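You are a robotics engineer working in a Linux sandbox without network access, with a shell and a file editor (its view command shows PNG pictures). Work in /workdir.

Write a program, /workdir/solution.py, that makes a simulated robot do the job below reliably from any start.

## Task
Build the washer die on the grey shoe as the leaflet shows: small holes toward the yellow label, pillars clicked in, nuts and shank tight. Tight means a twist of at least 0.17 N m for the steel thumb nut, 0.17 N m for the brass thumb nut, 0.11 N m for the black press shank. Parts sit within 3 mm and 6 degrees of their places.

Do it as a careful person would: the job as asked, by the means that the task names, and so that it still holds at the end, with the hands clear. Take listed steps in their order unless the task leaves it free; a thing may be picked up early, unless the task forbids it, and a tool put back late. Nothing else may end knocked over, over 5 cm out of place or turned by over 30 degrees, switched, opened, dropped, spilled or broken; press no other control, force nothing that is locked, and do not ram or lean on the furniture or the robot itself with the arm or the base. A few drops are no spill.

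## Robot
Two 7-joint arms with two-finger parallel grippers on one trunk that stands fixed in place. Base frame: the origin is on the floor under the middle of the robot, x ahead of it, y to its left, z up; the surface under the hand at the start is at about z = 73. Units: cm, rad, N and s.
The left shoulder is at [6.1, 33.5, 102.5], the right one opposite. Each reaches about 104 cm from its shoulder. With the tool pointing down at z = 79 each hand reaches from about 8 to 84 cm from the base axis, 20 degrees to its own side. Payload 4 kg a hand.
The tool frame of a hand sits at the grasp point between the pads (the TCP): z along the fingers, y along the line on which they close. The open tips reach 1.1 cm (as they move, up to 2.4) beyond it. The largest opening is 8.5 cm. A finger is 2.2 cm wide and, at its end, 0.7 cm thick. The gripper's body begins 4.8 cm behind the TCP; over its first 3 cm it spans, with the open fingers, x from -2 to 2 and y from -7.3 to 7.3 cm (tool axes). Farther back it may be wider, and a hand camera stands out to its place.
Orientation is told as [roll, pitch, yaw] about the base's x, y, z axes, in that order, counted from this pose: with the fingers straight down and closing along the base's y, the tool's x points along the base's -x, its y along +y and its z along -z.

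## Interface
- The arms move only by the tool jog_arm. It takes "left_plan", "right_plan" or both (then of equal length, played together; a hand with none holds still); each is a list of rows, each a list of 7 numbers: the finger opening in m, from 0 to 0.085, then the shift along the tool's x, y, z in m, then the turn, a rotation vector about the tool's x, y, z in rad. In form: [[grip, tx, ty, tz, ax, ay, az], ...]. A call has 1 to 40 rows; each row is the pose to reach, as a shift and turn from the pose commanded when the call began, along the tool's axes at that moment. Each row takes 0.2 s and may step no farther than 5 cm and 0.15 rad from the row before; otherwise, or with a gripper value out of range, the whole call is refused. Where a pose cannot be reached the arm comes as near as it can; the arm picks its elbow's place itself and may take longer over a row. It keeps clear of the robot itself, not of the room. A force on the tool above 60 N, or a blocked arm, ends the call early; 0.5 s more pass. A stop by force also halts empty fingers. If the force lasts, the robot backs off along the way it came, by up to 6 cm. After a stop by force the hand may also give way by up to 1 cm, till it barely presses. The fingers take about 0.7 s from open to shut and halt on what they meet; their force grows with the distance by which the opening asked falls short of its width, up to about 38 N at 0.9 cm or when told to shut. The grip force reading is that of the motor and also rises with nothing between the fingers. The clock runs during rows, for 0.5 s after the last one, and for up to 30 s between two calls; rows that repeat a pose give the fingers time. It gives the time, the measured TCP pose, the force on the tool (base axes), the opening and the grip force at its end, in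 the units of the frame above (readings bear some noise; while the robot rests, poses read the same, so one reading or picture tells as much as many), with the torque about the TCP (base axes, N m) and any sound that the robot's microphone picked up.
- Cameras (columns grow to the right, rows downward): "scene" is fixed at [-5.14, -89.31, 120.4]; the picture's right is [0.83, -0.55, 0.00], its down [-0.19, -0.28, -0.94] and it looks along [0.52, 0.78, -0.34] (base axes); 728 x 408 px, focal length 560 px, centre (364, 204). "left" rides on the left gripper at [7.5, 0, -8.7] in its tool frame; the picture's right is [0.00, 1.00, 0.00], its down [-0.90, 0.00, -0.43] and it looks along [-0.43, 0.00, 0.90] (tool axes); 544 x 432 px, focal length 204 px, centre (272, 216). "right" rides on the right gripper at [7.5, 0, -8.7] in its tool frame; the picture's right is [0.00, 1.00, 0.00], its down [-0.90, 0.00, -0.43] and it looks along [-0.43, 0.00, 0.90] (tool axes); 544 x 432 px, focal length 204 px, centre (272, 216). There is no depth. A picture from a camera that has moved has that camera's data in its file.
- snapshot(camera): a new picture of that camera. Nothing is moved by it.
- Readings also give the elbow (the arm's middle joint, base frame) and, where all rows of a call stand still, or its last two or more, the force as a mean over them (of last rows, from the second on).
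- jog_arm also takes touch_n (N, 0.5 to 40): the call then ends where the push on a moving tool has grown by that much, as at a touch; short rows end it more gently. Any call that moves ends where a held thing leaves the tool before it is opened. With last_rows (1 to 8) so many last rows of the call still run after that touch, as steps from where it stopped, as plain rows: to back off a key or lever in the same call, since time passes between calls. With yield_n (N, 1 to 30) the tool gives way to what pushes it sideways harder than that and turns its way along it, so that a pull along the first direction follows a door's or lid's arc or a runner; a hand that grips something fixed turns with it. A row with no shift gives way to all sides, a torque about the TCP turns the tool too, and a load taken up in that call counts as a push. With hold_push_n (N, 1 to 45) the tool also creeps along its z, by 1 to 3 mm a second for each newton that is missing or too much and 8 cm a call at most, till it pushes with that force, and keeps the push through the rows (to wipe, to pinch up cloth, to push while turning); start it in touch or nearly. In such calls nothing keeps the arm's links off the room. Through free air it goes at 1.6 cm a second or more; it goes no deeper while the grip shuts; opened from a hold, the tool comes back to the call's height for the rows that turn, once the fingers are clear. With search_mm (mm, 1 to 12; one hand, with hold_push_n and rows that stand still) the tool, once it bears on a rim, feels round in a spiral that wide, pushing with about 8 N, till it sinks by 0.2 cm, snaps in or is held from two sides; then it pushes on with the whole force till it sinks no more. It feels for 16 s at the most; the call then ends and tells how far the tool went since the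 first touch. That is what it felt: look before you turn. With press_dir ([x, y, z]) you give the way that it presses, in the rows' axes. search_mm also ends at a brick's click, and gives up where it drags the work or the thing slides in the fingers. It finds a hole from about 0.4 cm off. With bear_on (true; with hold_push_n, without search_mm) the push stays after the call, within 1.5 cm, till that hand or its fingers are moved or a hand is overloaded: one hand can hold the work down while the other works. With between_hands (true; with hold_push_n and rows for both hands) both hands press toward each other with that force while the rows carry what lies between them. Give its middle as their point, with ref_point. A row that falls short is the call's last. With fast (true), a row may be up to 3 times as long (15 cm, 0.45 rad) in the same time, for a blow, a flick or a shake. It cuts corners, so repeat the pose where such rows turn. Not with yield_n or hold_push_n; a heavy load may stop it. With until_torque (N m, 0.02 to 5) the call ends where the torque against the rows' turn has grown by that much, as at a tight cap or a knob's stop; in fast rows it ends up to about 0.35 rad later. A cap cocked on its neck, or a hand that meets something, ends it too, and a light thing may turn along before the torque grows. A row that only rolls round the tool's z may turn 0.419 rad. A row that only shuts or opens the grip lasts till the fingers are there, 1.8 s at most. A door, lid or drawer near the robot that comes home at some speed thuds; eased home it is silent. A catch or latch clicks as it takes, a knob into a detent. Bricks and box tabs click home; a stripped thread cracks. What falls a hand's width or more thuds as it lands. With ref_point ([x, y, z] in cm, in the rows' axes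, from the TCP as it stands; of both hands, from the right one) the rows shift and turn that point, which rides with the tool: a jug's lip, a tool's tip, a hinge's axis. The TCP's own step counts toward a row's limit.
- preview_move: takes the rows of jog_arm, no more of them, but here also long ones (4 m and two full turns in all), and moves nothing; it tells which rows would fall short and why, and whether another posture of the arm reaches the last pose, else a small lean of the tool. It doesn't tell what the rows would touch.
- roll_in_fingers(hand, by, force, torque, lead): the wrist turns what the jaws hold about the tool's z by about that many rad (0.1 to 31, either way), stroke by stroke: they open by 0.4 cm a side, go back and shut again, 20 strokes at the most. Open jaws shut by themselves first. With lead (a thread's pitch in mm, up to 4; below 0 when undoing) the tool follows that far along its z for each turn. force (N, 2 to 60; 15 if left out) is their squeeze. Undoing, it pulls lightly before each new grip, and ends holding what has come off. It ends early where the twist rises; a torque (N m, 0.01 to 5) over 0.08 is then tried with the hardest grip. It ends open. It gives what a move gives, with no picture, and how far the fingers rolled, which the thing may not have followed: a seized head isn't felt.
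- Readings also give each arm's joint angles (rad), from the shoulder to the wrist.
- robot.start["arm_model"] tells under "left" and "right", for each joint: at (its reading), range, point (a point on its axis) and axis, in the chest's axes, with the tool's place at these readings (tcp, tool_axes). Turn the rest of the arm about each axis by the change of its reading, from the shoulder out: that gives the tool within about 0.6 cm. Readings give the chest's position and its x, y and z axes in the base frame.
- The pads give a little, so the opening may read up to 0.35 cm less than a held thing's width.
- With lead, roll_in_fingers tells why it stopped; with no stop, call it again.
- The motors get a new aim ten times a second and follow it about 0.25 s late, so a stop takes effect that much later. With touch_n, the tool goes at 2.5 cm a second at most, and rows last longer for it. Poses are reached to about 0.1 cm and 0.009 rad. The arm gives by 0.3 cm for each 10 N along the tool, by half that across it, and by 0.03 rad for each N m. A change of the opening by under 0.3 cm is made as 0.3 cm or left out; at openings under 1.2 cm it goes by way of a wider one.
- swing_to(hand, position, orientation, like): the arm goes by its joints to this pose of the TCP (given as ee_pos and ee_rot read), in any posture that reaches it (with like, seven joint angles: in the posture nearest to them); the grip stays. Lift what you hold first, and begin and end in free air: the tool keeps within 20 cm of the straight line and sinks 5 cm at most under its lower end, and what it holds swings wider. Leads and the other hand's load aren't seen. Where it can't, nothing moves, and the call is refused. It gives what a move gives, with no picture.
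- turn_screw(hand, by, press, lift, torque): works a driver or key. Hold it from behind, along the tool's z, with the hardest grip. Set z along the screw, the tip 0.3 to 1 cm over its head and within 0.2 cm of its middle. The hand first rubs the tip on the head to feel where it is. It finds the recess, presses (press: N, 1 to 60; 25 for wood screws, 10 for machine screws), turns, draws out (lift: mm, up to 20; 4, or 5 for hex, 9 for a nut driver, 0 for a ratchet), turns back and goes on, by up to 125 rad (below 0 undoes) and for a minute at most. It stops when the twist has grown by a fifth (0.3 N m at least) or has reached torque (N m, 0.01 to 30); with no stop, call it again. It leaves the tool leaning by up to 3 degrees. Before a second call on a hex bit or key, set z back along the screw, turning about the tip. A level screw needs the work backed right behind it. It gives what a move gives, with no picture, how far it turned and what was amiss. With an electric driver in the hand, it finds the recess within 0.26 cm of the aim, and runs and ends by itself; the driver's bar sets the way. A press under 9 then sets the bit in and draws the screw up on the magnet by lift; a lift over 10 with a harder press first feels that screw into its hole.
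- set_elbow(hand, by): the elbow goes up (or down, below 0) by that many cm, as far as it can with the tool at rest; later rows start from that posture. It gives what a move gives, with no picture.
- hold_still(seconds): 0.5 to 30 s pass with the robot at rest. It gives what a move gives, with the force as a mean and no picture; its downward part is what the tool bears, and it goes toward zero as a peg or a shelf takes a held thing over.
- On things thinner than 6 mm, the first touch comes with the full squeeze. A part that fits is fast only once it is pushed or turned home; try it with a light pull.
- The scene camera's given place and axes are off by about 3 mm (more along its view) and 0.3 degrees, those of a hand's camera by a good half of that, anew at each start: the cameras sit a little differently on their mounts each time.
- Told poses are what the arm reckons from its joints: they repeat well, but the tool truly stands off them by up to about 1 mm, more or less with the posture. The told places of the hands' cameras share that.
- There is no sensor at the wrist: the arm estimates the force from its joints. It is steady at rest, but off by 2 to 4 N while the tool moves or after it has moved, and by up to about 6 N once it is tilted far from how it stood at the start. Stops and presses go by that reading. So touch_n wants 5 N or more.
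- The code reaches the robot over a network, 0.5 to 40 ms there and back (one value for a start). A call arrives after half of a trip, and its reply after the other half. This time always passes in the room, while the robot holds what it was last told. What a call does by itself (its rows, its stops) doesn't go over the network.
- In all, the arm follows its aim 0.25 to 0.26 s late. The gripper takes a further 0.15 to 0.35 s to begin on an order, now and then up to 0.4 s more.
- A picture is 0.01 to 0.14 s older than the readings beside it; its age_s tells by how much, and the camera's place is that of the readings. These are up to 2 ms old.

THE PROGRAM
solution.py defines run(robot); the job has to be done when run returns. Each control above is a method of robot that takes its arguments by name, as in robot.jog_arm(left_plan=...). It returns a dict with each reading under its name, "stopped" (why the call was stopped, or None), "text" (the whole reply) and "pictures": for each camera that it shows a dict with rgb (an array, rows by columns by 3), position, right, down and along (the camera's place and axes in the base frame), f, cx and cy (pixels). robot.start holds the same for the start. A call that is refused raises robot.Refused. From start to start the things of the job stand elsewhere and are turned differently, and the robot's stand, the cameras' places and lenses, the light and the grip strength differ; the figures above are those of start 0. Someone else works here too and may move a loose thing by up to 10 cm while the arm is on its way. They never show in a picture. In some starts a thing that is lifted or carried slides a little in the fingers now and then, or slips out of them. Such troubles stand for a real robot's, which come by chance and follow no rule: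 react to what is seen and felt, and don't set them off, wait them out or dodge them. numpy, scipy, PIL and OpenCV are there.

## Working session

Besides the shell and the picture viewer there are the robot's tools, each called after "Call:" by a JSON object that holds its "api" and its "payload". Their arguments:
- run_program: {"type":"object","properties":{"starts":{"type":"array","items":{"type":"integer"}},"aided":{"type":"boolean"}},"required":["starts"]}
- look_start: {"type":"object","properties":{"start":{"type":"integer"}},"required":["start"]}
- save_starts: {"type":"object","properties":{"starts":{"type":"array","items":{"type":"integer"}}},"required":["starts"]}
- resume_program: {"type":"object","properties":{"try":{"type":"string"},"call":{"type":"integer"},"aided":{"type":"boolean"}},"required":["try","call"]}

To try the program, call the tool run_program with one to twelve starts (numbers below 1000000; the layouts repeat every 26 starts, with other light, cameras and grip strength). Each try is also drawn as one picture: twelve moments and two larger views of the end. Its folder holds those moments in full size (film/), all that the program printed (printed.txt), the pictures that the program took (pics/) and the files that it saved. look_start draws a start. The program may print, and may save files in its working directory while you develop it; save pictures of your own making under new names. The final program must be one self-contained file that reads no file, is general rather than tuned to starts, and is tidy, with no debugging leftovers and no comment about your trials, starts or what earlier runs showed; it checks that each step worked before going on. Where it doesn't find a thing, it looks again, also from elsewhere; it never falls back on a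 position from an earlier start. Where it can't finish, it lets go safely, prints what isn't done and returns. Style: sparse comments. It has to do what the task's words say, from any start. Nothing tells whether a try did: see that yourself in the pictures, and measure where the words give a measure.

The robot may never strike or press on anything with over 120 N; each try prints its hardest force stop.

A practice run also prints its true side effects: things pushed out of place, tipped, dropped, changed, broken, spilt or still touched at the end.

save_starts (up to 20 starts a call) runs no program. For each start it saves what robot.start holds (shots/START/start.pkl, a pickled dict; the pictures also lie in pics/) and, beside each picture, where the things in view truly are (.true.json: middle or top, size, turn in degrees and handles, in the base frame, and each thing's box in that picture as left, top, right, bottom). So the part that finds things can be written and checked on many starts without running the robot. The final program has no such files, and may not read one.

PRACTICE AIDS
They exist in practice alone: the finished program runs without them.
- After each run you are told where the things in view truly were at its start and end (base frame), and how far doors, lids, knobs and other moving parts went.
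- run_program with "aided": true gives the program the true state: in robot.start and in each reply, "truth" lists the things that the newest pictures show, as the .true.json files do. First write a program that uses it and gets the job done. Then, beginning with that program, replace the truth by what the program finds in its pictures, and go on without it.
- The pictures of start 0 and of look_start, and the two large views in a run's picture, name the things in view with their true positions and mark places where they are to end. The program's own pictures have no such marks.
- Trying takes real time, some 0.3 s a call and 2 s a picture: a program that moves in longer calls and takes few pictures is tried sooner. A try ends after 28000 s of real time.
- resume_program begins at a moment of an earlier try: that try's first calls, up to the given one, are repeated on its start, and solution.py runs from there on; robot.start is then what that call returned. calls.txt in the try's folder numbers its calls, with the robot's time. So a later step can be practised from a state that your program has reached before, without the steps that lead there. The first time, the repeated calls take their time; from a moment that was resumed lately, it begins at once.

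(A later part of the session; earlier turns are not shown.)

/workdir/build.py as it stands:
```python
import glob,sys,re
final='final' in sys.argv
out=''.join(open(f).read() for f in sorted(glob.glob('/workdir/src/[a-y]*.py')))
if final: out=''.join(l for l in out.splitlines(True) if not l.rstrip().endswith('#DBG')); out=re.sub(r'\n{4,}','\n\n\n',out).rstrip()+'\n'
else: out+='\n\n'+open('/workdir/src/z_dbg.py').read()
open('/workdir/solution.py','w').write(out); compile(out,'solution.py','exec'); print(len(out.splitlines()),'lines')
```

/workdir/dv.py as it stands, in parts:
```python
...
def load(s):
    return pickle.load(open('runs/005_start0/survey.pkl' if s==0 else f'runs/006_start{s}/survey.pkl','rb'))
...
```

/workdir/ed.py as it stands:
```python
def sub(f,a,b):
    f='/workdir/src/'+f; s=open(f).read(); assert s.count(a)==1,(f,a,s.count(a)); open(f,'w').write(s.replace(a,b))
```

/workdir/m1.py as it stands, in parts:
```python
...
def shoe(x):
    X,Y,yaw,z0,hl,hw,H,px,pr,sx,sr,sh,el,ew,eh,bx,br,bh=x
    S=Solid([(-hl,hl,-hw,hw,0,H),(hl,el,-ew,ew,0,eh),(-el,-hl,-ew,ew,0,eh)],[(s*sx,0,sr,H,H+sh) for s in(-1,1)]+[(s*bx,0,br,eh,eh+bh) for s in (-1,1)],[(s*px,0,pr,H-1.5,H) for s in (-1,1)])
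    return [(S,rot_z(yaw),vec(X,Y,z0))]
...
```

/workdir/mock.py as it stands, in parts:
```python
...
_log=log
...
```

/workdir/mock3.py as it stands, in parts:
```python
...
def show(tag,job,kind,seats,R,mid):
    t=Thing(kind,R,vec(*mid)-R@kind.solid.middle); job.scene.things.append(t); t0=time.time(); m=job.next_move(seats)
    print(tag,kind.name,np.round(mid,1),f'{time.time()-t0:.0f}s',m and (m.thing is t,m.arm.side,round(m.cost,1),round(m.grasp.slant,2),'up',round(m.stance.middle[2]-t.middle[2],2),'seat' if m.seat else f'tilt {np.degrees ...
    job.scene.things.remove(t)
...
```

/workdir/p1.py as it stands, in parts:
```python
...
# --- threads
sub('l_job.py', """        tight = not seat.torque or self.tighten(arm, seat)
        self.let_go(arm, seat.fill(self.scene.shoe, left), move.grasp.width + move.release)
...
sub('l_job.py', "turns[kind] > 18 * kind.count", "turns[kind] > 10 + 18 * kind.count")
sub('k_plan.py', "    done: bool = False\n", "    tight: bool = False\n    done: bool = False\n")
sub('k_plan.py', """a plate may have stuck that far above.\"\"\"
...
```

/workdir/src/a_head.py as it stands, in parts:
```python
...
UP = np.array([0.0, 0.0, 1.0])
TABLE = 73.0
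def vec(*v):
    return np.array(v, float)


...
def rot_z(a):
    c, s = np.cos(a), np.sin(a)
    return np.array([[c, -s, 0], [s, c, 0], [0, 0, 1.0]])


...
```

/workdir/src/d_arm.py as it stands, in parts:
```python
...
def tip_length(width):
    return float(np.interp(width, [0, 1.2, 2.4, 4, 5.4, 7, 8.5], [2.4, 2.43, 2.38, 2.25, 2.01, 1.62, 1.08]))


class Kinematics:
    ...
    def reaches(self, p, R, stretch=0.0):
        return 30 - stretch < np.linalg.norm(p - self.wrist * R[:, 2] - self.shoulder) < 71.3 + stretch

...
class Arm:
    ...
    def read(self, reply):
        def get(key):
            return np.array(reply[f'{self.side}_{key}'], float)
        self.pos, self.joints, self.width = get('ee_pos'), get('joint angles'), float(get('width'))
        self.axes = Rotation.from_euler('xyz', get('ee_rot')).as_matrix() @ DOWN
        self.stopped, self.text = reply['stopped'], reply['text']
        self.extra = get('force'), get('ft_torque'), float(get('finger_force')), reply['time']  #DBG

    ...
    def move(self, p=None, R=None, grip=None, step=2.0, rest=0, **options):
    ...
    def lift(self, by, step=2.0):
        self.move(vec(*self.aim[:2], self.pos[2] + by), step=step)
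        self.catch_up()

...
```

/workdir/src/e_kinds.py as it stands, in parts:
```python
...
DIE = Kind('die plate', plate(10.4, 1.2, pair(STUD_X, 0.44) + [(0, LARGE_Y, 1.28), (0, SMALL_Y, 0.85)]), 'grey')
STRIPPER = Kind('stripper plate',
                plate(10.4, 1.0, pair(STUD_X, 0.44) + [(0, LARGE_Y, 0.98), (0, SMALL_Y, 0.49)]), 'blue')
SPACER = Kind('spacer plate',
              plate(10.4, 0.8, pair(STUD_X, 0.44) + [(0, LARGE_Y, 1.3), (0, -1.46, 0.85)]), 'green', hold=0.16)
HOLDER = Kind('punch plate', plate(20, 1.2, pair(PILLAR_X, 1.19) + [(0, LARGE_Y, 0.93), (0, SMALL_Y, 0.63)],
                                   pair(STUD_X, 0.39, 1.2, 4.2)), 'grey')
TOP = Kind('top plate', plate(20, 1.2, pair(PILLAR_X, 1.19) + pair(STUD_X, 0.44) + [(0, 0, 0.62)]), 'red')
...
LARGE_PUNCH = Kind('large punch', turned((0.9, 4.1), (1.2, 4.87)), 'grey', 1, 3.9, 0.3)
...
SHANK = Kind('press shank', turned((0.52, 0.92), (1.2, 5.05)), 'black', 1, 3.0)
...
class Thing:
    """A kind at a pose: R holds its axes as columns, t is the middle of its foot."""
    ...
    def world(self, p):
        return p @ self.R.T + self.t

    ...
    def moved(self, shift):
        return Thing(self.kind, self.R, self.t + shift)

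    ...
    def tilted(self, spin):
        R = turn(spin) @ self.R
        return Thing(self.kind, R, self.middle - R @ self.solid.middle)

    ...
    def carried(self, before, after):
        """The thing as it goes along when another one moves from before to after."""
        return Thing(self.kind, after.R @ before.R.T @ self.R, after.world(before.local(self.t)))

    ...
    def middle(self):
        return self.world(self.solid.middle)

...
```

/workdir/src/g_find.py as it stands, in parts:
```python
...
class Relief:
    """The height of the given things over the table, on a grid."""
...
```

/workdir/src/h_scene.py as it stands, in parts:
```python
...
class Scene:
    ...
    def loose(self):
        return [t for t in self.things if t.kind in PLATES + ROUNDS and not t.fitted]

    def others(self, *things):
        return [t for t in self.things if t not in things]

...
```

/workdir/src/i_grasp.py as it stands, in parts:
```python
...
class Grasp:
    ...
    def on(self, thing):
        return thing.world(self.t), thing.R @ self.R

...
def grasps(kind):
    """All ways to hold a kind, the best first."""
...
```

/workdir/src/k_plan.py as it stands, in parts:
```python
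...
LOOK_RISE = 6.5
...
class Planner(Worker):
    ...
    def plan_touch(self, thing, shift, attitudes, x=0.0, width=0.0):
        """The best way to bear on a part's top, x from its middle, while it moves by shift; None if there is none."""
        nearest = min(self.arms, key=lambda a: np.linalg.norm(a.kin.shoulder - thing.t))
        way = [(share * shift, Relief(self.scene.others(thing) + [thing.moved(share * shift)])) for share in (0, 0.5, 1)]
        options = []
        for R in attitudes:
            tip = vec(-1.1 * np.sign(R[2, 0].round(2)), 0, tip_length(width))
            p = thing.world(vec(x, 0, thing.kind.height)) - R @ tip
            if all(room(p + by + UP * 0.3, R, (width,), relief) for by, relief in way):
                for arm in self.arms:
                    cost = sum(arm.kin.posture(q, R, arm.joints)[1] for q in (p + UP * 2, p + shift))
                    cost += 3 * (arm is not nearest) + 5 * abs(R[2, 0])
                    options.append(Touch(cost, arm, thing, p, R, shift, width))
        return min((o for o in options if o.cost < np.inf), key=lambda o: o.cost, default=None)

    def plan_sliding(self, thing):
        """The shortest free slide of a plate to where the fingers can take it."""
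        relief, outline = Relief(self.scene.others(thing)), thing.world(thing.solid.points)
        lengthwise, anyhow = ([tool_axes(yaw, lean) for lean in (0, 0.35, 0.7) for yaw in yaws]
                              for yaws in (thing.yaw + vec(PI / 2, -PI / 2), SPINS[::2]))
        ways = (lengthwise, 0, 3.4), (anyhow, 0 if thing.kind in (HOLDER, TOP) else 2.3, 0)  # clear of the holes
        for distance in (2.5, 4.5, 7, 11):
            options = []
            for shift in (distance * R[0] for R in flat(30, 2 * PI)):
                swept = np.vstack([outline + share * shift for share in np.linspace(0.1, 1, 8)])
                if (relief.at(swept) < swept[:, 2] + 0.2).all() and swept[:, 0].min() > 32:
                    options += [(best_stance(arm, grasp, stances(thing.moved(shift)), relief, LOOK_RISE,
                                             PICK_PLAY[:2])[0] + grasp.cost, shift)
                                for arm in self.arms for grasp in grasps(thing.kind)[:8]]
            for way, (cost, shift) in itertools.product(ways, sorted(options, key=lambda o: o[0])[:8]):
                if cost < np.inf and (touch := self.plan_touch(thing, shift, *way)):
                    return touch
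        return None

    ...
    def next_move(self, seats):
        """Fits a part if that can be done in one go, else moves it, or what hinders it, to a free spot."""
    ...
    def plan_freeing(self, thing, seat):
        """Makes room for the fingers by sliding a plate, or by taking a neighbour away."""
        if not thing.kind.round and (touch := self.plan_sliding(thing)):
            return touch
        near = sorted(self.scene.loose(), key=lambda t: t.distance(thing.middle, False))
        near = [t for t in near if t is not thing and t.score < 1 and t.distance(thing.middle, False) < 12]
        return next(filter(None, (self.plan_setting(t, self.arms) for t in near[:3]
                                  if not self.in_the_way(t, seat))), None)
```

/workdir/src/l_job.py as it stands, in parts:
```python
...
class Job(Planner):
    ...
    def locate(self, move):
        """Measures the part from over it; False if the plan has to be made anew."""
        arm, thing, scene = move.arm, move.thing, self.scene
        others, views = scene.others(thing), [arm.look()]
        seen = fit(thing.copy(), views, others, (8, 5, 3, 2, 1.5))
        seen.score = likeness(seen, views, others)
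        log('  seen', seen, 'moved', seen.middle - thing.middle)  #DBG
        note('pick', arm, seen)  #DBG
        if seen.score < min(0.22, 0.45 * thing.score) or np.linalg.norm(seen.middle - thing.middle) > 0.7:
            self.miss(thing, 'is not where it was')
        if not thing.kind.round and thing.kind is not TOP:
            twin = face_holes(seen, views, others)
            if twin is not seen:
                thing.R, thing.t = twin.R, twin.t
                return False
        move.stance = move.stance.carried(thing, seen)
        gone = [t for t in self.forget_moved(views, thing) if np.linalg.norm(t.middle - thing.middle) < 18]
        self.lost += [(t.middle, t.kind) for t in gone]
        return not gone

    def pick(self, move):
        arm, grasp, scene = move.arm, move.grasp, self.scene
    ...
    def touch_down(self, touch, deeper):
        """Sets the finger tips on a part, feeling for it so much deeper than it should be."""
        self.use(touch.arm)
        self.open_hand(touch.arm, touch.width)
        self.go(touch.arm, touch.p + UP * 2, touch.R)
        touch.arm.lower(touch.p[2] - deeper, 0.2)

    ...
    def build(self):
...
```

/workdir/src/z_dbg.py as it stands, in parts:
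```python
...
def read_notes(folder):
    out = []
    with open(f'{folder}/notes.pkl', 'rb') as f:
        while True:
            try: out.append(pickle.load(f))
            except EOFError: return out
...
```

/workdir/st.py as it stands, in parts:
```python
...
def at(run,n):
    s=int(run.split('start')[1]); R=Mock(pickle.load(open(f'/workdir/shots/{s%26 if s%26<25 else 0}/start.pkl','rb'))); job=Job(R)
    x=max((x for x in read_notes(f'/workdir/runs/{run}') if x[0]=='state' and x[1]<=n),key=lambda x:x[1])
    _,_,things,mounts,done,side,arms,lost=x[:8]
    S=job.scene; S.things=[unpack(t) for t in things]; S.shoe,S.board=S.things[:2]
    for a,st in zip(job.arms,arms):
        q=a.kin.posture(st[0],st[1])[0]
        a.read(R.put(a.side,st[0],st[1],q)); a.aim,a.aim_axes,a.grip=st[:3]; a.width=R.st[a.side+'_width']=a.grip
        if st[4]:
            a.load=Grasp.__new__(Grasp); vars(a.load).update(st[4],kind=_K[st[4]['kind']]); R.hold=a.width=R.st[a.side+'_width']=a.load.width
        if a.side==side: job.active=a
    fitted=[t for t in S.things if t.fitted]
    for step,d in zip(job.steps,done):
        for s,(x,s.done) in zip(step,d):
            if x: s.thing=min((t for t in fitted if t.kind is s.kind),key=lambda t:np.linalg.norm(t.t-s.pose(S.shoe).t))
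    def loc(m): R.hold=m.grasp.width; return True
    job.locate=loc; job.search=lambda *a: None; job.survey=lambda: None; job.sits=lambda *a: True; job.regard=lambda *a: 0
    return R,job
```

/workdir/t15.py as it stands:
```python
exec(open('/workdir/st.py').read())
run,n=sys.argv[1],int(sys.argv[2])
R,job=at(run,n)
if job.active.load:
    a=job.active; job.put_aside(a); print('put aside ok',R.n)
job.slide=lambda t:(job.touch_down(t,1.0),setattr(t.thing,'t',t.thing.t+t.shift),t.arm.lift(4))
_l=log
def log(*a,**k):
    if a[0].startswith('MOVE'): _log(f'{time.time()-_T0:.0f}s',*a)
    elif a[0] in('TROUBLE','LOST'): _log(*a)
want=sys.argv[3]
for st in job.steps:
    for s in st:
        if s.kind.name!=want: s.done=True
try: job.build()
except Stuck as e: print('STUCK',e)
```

```bash
cd /workdir && sed -i "s#shots/{s%26 if s%26<25 else 0}/start.pkl#shots/{s if os.path.exists(\"/workdir/shots/%d\"%s) else s%26}/start.pkl#" st.py && cat > t17.py <<'E'
exec(open('/workdir/st.py').read())
R,job=at('022_start44',639)
a=job.active; print(a.joints)
for dz in (-2.5,0,2,4,6,8,10,12,16,20):
    print(dz,np.linalg.norm(a.pos+UP*dz-a.kin.wrist*a.axes[:,2]-a.kin.shoulder))
R,job=at('022_start44',630)
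m=job.next_move(job.steps[9]); p,A=m.grasp.on(m.stance); print(p,np.linalg.norm(p-a.kin.wrist*A[:,2]-a.kin.shoulder))
E
python3 t17.py
```

```text
   !! joint/ reach left [69.84 15.3  78.75] [ 2.91 -1.53  2.09  0.43  0.28  1.61  1.85]
[ 2.91 -1.53  2.09  0.43  0.28  1.61  1.85]
-2.5 72.23378225639046
0 72.09891032266036
2 72.05331169513398
4 72.06321240936491
6 72.12858961104367
8 72.2492927010325
10 72.42504506260649
12 72.65544720694858
16 73.27801663448538
20 74.11154724417875
[69.78 15.33 76.1 ] 70.91505499831854
```

```bash
cd /workdir && python3 - <<'E'
from ed import sub
sub('l_job.py', """        move.stance = move.stance.carried(thing, seen)
""", """        move.stance = move.stance.carried(thing, seen)
        p, R = move.grasp.on(move.stance)
        if not all(arm.kin.reaches(p + UP * rise, R, 0.4) for rise in (0, LOOK_RISE)):
            thing.R, thing.t = seen.R, seen.t
            return False
""")
E
python3 build.py; cat > mock4.py <<'E'
# random drops, executed with noisy locate
exec(open('/workdir/st.py').read())
def log(*a,**k):
    if a[0].startswith('MOVE'): EV.append('slide' if 'slide' in a[0] else 'seat' if a[3]=='seat' else 'set')
    elif a[0] in('TROUBLE','LOST'): EV.append(str(a[1]))
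def checkpoint(*a): pass
g=np.random.default_rng(int(sys.argv[1])); runs=[r.split('/')[-1] for r in glob.glob('/workdir/runs/020*') if '44' not in r]
for it in range(int(sys.argv[2])):
    run=runs[g.integers(len(runs))]
    ns=[x[1] for x in read_notes('/workdir/runs/'+run) if x[0]=='state' and not any(a[4] for a in x[6]) and not x[7] and all(d==t for s in x[4] for t,d in s)]
    n=ns[g.integers(len(ns))]; R,job=at(run,n); S=job.scene; EV=[]
    todo=[s for st in job.steps for s in st if not s.done]; kind=todo[0].kind
    parts=[t for t in S.loose() if t.kind is kind]
    if not parts: continue
    for s in todo[1:]: s.done=True
    S.things=S.others(*parts); S.missing=lambda *a:[]
    for _ in range(200):
        A=rot_z(g.uniform(0,7))@(kind.lying if kind.round and g.random()<.8 else np.eye(3))
        w=g.random(); mid=parts[0].middle*w+S.shoe.t*(1-w)+g.normal(0,7,3)
        t=Thing(kind,A,mid-A@kind.solid.middle); P=t.world(kind.solid.points); h=Relief(S.things).at(P)
        t.t[2]+=(h-P[:,2]).max()
        if h.max()-h.min()<.05 and h.max()<TABLE+1 and mid[0]>27: break
    t.score=.7; S.things.append(t)
    def loc(m):
        R.hold=m.grasp.width; th=m.thing
        seen=th.tilted(UP*g.normal(0,.04 if th.tilt>1 else .003)).moved(np.r_[g.normal(0,.05,2),0]); m.stance=m.stance.carried(th,seen); p,A=m.grasp.on(m.stance)
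        if not all(m.arm.kin.reaches(p+UP*r,A,.4) for r in (0,LOOK_RISE)): th.R,th.t=seen.R,seen.t; EV.append('replan'); return False
        return True
    job.locate=loc; job.slide=lambda t:(job.touch_down(t,0),setattr(t.thing,'t',t.thing.t+t.shift),t.arm.lift(4))
    def sec(seat): seat.done=True
    job.secure=sec; t0=time.time(); d=repr(t)
    try: job.build()
    except Stuck as e: EV.append('STUCK '+str(e))
    print(run,n,d[:-8],f'{time.time()-t0:.0f}s',*[f'{k}x{len(list(v))}' for k,v in itertools.groupby(EV)][:8],flush=True)
E
(timeout 560 python3 mock4.py 1 100 > v/m1.txt 2>&1 &) ; timeout 560 python3 mock4.py 2 100 > v/m2.txt 2>&1; cat v/m1.txt v/m2.txt | grep -c start; cat v/m1.txt v/m2.txt | grep -v "s setx1 seatx1$\|s seatx1$" | cut -c1-200 | head -40
```

```text
2329 lines
200
020_start46 146 <large die ring [52.59 -3.68 74.25] tilt 90 yaw -11.7 3s setx2 seatx1
020_start46 176 <small die ring [55.91 -7.72 73.8 ] tilt 90 yaw 19.4 6s setx2 seatx1
   !! joint/ reach right [47.64  6.48 80.9 ] [ 0.75  1.32 -0.25  0.42  0.29  1.9  -1.61]
020_start50 563 <guide bush [ 79.15 -32.83  74.33] tilt 96 yaw 95.9 1s setx2 seatx1
020_start45 550 <guide pillar [ 74.26 -12.51  74.7 ] tilt 90 yaw 101.1 1s setx2 seatx1
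020_start48 859 <press shank [50.98 -0.9  74.2 ] tilt 90 yaw -73.1 1s setx2 seatx1
020_start48 644 <large punch [ 77.32 -10.35  74.08] tilt 86 yaw 77.7 1s setx2 seatx1
020_start39 784 <guide bush [51.82 20.38 74.33] tilt 96 yaw -144.7 2s setx2 seatx1
020_start46 422 <die spring [69.58 11.92 74.27] tilt 90 yaw 40.8 2s setx2 seatx1
020_start46 360 <guide pillar [56.03 -7.75 73.8 ] tilt 90 yaw 171.3 2s setx2 seatx1
020_start50 420 <guide pillar [81.09  9.87 73.8 ] tilt 90 yaw 69.0 1s setx2 seatx1
020_start25 260 <steel thumb nut [69.27 -8.18 74.2 ] tilt 90 yaw 35.8 2s setx2 seatx1
020_start41 498 <guide bush [47.65 23.32 74.33] tilt 96 yaw -151.0 2s setx2 seatx1
020_start50 457 <guide pillar [75.52 11.14 73.8 ] tilt 90 yaw 177.6 1s setx2 seatx1
020_start26 786 <press shank [ 58.02 -23.21  75.1 ] tilt 90 yaw -145.2 1s setx1 replanx1 setx1 seatx1
020_start39 235 <large die ring [64.87 11.12 74.25] tilt 90 yaw 22.3 2s setx2 seatx1
   !! joint/ reach left [40.03  3.98 82.34] [-0.21  0.84 -0.96  2.38 -0.59 -0.44 -0.48]
   !! joint/ reach left [38.15  2.03 82.24] [ 0.23  0.73 -0.87  2.37 -1.04 -0.74 -0.26]
020_start41 434 <guide bush [72.4  12.5  74.33] tilt 96 yaw -121.6 2s setx2 seatx1
020_start46 146 <large die ring [53.87  1.08 74.25] tilt 90 yaw -69.9 3s setx2 seatx1
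020_start41 700 <small punch [44.9  25.11 73.63] tilt 86 yaw 0.3 2s setx2 seatx1
020_start48 556 <guide bush [70.95 16.46 74.33] tilt 96 yaw 166.0 1s setx2 seatx1
020_start34 595 <large punch [ 67.74 -11.29  74.08] tilt 86 yaw -134.5 1s the large punch seems out of reachx1 STUCK the large punch was not foundx1
020_start39 1294 <press shank [63.99  4.57 74.2 ] tilt 90 yaw -86.0 1s the press shank seems out of reachx1 STUCK the press shank was not foundx1
020_start48 481 <die spring [ 77.09 -23.19  74.27] tilt 90 yaw -27.4 2s setx2 seatx1
   !! joint/ reach left [74.32 15.74 85.36] [ 0.17  1.22 -0.42  0.42  0.4   1.53 -1.54]
   !! joint/ reach left [43.69  4.12 87.6 ] [-0.15  0.63 -0.92  2.33 -0.74 -0.4   0.73]
   !! joint/ reach left [40.61  2.77 87.62] [ 0.31  0.57 -0.82  2.36 -1.14 -0.78  0.56]
   !! joint/ reach left [37.49  1.58 78.53] [ 0.92  0.98 -0.53  2.34 -1.18 -1.33  0.09]
   !! joint/ reach left [38.72  1.49 89.86] [ 0.11  0.48 -0.89  2.39 -0.95 -0.52  0.59]
020_start46 360 <guide pillar [56.21 -7.59 73.8 ] tilt 90 yaw 97.5 4s setx2 seatx1
020_start28 206 <small die ring [66.31 -8.98 74.7 ] tilt 90 yaw 74.1 3s setx2 seatx1
020_start41 178 <small die ring [50.   -0.85 73.8 ] tilt 90 yaw 16.1 4s setx2 seatx1
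020_start48 644 <large punch [ 82.92 -13.94  74.08] tilt 86 yaw -46.3 1s setx2 seatx1
   !! joint/ reach left [40.82 21.69 91.09] [-1.17  0.71 -1.28  2.44 -0.15  0.05  1.63]
   !! joint/ reach left [44.23  9.53 86.63] [-0.37  0.71 -0.99  2.44 -0.51 -0.5   1.04]
   !! joint/ reach left [45.93  3.45 84.4 ] [ 0.09  0.73 -0.79  2.34 -0.72 -0.71  0.8 ]
020_start26 353 <steel thumb nut [ 74.38 -24.13  74.2 ] tilt 90 yaw -79.0 8s setx4 seatx1
   !! joint/ reach left [38.4   9.94 75.79] [ 1.18  0.97 -0.1   2.1   1.34  0.99 -3.07]
   !! joint/ reach left [38.4   9.94 75.79] [ 1.18  0.97 -0.1   2.1   1.34  0.99 -3.07]
```

```bash
cd /workdir && cat v/m1.txt v/m2.txt | grep -v "!!\|s setx[12] seatx1$\|s seatx1$" | cut -c1-200; python3 -c "
import pickle;s=pickle.load(open('shots/44/start.pkl','rb'));print([j['range'] for j in s['arm_model']['left']['joints']] if 'joints' in s['arm_model']['left'] else s['arm_model']['left'].keys())"; sed -n '86,118p' src/i_grasp.py
```

```text
020_start26 786 <press shank [ 58.02 -23.21  75.1 ] tilt 90 yaw -145.2 1s setx1 replanx1 setx1 seatx1
020_start34 595 <large punch [ 67.74 -11.29  74.08] tilt 86 yaw -134.5 1s the large punch seems out of reachx1 STUCK the large punch was not foundx1
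020_start39 1294 <press shank [63.99  4.57 74.2 ] tilt 90 yaw -86.0 1s the press shank seems out of reachx1 STUCK the press shank was not foundx1
020_start26 353 <steel thumb nut [ 74.38 -24.13  74.2 ] tilt 90 yaw -79.0 8s setx4 seatx1
020_start46 422 <die spring [47.54 -0.11 74.27] tilt 90 yaw 118.6 1s setx1 replanx1 setx1 seatx1
dict_keys(['at', 'range', 'point', 'axis', 'slides', 'tcp', 'tool_axes'])
            if not slant:
                found.append(Grasp(kind, 0, across, 0, kind.height - 0.48, 1.5 + abs(across), yaw))
        return sorted(found, key=lambda g: g.cost)
    for across, rise in itertools.product((0, 0.35, -0.35, 0.7, -0.7), (0, 0.3, -0.3, -1.0)):
        if 0.15 <= kind.hold + rise <= kind.height - 0.35:
            found.append(Grasp(kind, 0, across, 0, kind.hold + rise, 3 * abs(across) + 2 * abs(rise)))
    pads = [(0.5, 0.3), (0.3, 0.7), (0, 0.3), (-0.3, 0.25), (-0.7, 0.25)] + [(-0.1, 0), (-0.35, 0)] * kind.squat
    for slant, sign in itertools.product((0.25, 0.5, 0.68, 0.85, 1.2, PI / 2, 1.9, 2.4), (1, -1)):
        for n, (forward, depth) in enumerate(pads):
            heights = [kind.hold + depth * np.cos(slant) + (1.1 - forward) * np.sin(slant), 0.62 * kind.height]
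            heights += [0.48 * kind.height] * kind.squat
            if slant > 1:
                heights = kind.height * (vec(0.5, 0.72, 0.3, 0.92) if slant < 2 else vec(0.35))
            for m, height in enumerate(heights):
                cost = 0.5 + 2.5 * slant + 0.15 * n + 0.5 * m
                found.append(Grasp(kind, sign * slant, sign * forward, depth, height, cost))
    if kind.height < OPEN - 2:
        found += [EndGrasp(kind, sense, depth, 7 - depth) for sense in (1, -1) for depth in (0.55, 0.2)]
    for grasp in found:
        grasp.cost += 3 * max(0, 0.8 - grasp.contact)
    return sorted((g for g in found if g.contact > 0.29), key=lambda g: g.cost)


def stances(thing):
    """The poses of a part that are the same to look at; in the first its y axis is level."""
    if not thing.kind.round:
        return [thing.spun(a) for a in ((0, PI) if thing.kind is TOP else (0,))]
    ends = [thing, thing.reversed()] if thing.kind.two_ended else [thing]
    ends = [t for t in ends if t.R[2, 2] > -0.5 or not t.kind.two_ended]
    return [t.spun(a + (np.arctan2(t.R[2, 1], t.R[2, 0]) if abs(t.R[2, 2]) < 0.999 else -t.yaw))
            for t in ends for a in SPINS]
```

```bash
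cd /workdir && python3 - <<'E'
from ed import sub
sub('k_plan.py', """        options = []
        for R in attitudes:
            tip = vec(-1.1 * np.sign(R[2, 0].round(2)), 0, tip_length(width))
            p = thing.world(vec(x, 0, thing.kind.height)) - R @ tip
""", """        top, options = thing.world(vec(x, 0, thing.kind.height)), []
        if thing.tilt > 1:
            top = vec(*thing.middle[:2], 2 * thing.middle[2] - thing.world(thing.solid.points)[:, 2].min())
        for R in attitudes:
            p = top - R @ vec(-1.1 * np.sign(R[2, 0].round(2)), 0, tip_length(width))
""")
sub('k_plan.py', "free slide of a plate to", "free slide of a plate or a lying part to")
sub('k_plan.py', """        ways = (lengthwise, 0, 3.4), (anyhow, 0 if thing.kind in (HOLDER, TOP) else 2.3, 0)  # clear of the holes
""", """        ways = [(anyhow, 2.3 * (thing.kind in (DIE, STRIPPER, SPACER)), 0)]  # the tips keep clear of the large holes
        ways = ways if thing.kind.round else [(lengthwise, 0, 3.4)] + ways
        holds = [grasp for grasp in grasps(thing.kind) if (abs(grasp.slant) > 1.5) == thing.kind.round][:8]
""")
sub('k_plan.py', "for grasp in grasps(thing.kind)[:8]]", "for grasp in holds]")
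sub('k_plan.py', "by sliding a plate, or", "by sliding the part, or")
sub('k_plan.py', "        if not thing.kind.round and (touch := self.plan_sliding(thing)):", "        if (thing.tilt > 1) == thing.kind.round and (touch := self.plan_sliding(thing)):")
E
python3 build.py; cat > t18.py <<'E'
exec(open('/workdir/st.py').read())
def log(*a,**k):
    if a[0].startswith('MOVE'): _log(f'{time.time()-_T0:.0f}s',*a[:5])
    elif a[0] in('TROUBLE','LOST'): _log(*a)
for run,n,kind,mid,yaw in (('020_start34',595,LARGE_PUNCH,(67.74,-11.29,74.08),-134.5),('020_start39',1294,SHANK,(63.99,4.57,74.2),-86),('020_start50',755,SPACER,None,0)):
    R,job=at(run,n); S=job.scene
    if mid:
        S.things=[t for t in S.things if t.kind is not kind]; A=rot_z(np.radians(yaw))@kind.lying; t=Thing(kind,A,vec(*mid)-A@kind.solid.middle); t.score=.7; S.things.append(t); print(t)
    job.slide=lambda t:(print('  width',t.width,'lean',t.R[2,0]),job.touch_down(t,0),setattr(t.thing,'t',t.thing.t+t.shift),t.arm.lift(4))
    job.secure=lambda s:setattr(s,'done',True)
    for st in job.steps:
        for s in st: s.done=s.kind is not kind
    try: job.build()
    except Stuck as e: print('STUCK',e)
E
python3 t18.py | cut -c1-150; python3 t15.py 015_start18 400 "stripper plate" | cut -c1-150 | head -5;  python3 t15.py 015_start24 690 "spacer plate" | cut -c1-150 | head -5
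```

```text
2332 lines
<large punch [ 67.74 -11.29  74.08] tilt 86 yaw -134.5 s 0.70>
1s MOVE slide <large punch [ 67.74 -11.29  74.08] tilt 86 yaw -134.5 s 0.70> right [ 3.9  -2.25  0.  ] 0.33
  width 0 lean 0.0
2s MOVE <large punch [ 71.64 -13.54  74.08] tilt 86 yaw -134.5 s 0.70> right <large punch [48.   -4.   75.44] tilt 0 yaw -60.0 s 0.00> cost
2s MOVE <large punch [48.   -4.   75.44] tilt 0 yaw -60.0 s 1.00> right seat cost
<press shank [63.99  4.57 74.2 ] tilt 90 yaw -86.0 s 0.70>
4s MOVE slide <press shank [63.99  4.57 74.2 ] tilt 90 yaw -86.0 s 0.70> left [ 4.5 -0.   0. ] 0.67
  width 0 lean 0.0
4s MOVE <press shank [68.49  4.57 74.2 ] tilt 90 yaw -86.0 s 0.70> right <press shank [42.    8.   75.53] tilt 0 yaw -45.0 s 0.00> cost
5s MOVE <press shank [42.    8.   75.53] tilt 0 yaw -45.0 s 1.00> right seat cost
6s MOVE slide <spacer plate [77.   18.91 73.4 ] tilt 0 yaw -91.5 s 0.74> left [-2.5 -0.   0. ] 2.32
  width 0 lean -0.34289780745545134
6s MOVE <spacer plate [74.5  18.91 73.4 ] tilt 0 yaw -91.5 s 0.74> left seat cost
0s MOVE slide <stripper plate [49.53 12.27 73.5 ] tilt 0 yaw -85.7 s 0.77> left [-2.5 -0.   0. ] 0.11
1s MOVE <stripper plate [47.03 12.27 73.5 ] tilt 0 yaw -85.7 s 0.77> left seat cost 0.44 slant 0 across 0 low 0.2 play 1.1
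1s MOVE slide <spacer plate [76.95 19.04 73.4 ] tilt 0 yaw -91.5 s 0.73> left [-2.5 -0.   0. ] 2.32
1s MOVE <spacer plate [74.45 19.04 73.4 ] tilt 0 yaw -91.5 s 0.73> left seat cost 1.23 slant 0 across 0 low 0.16 play 1.8
```

```bash
cd /workdir && python3 build.py && rm -rf src_023; cp -r src src_023
```

```text
2332 lines
```

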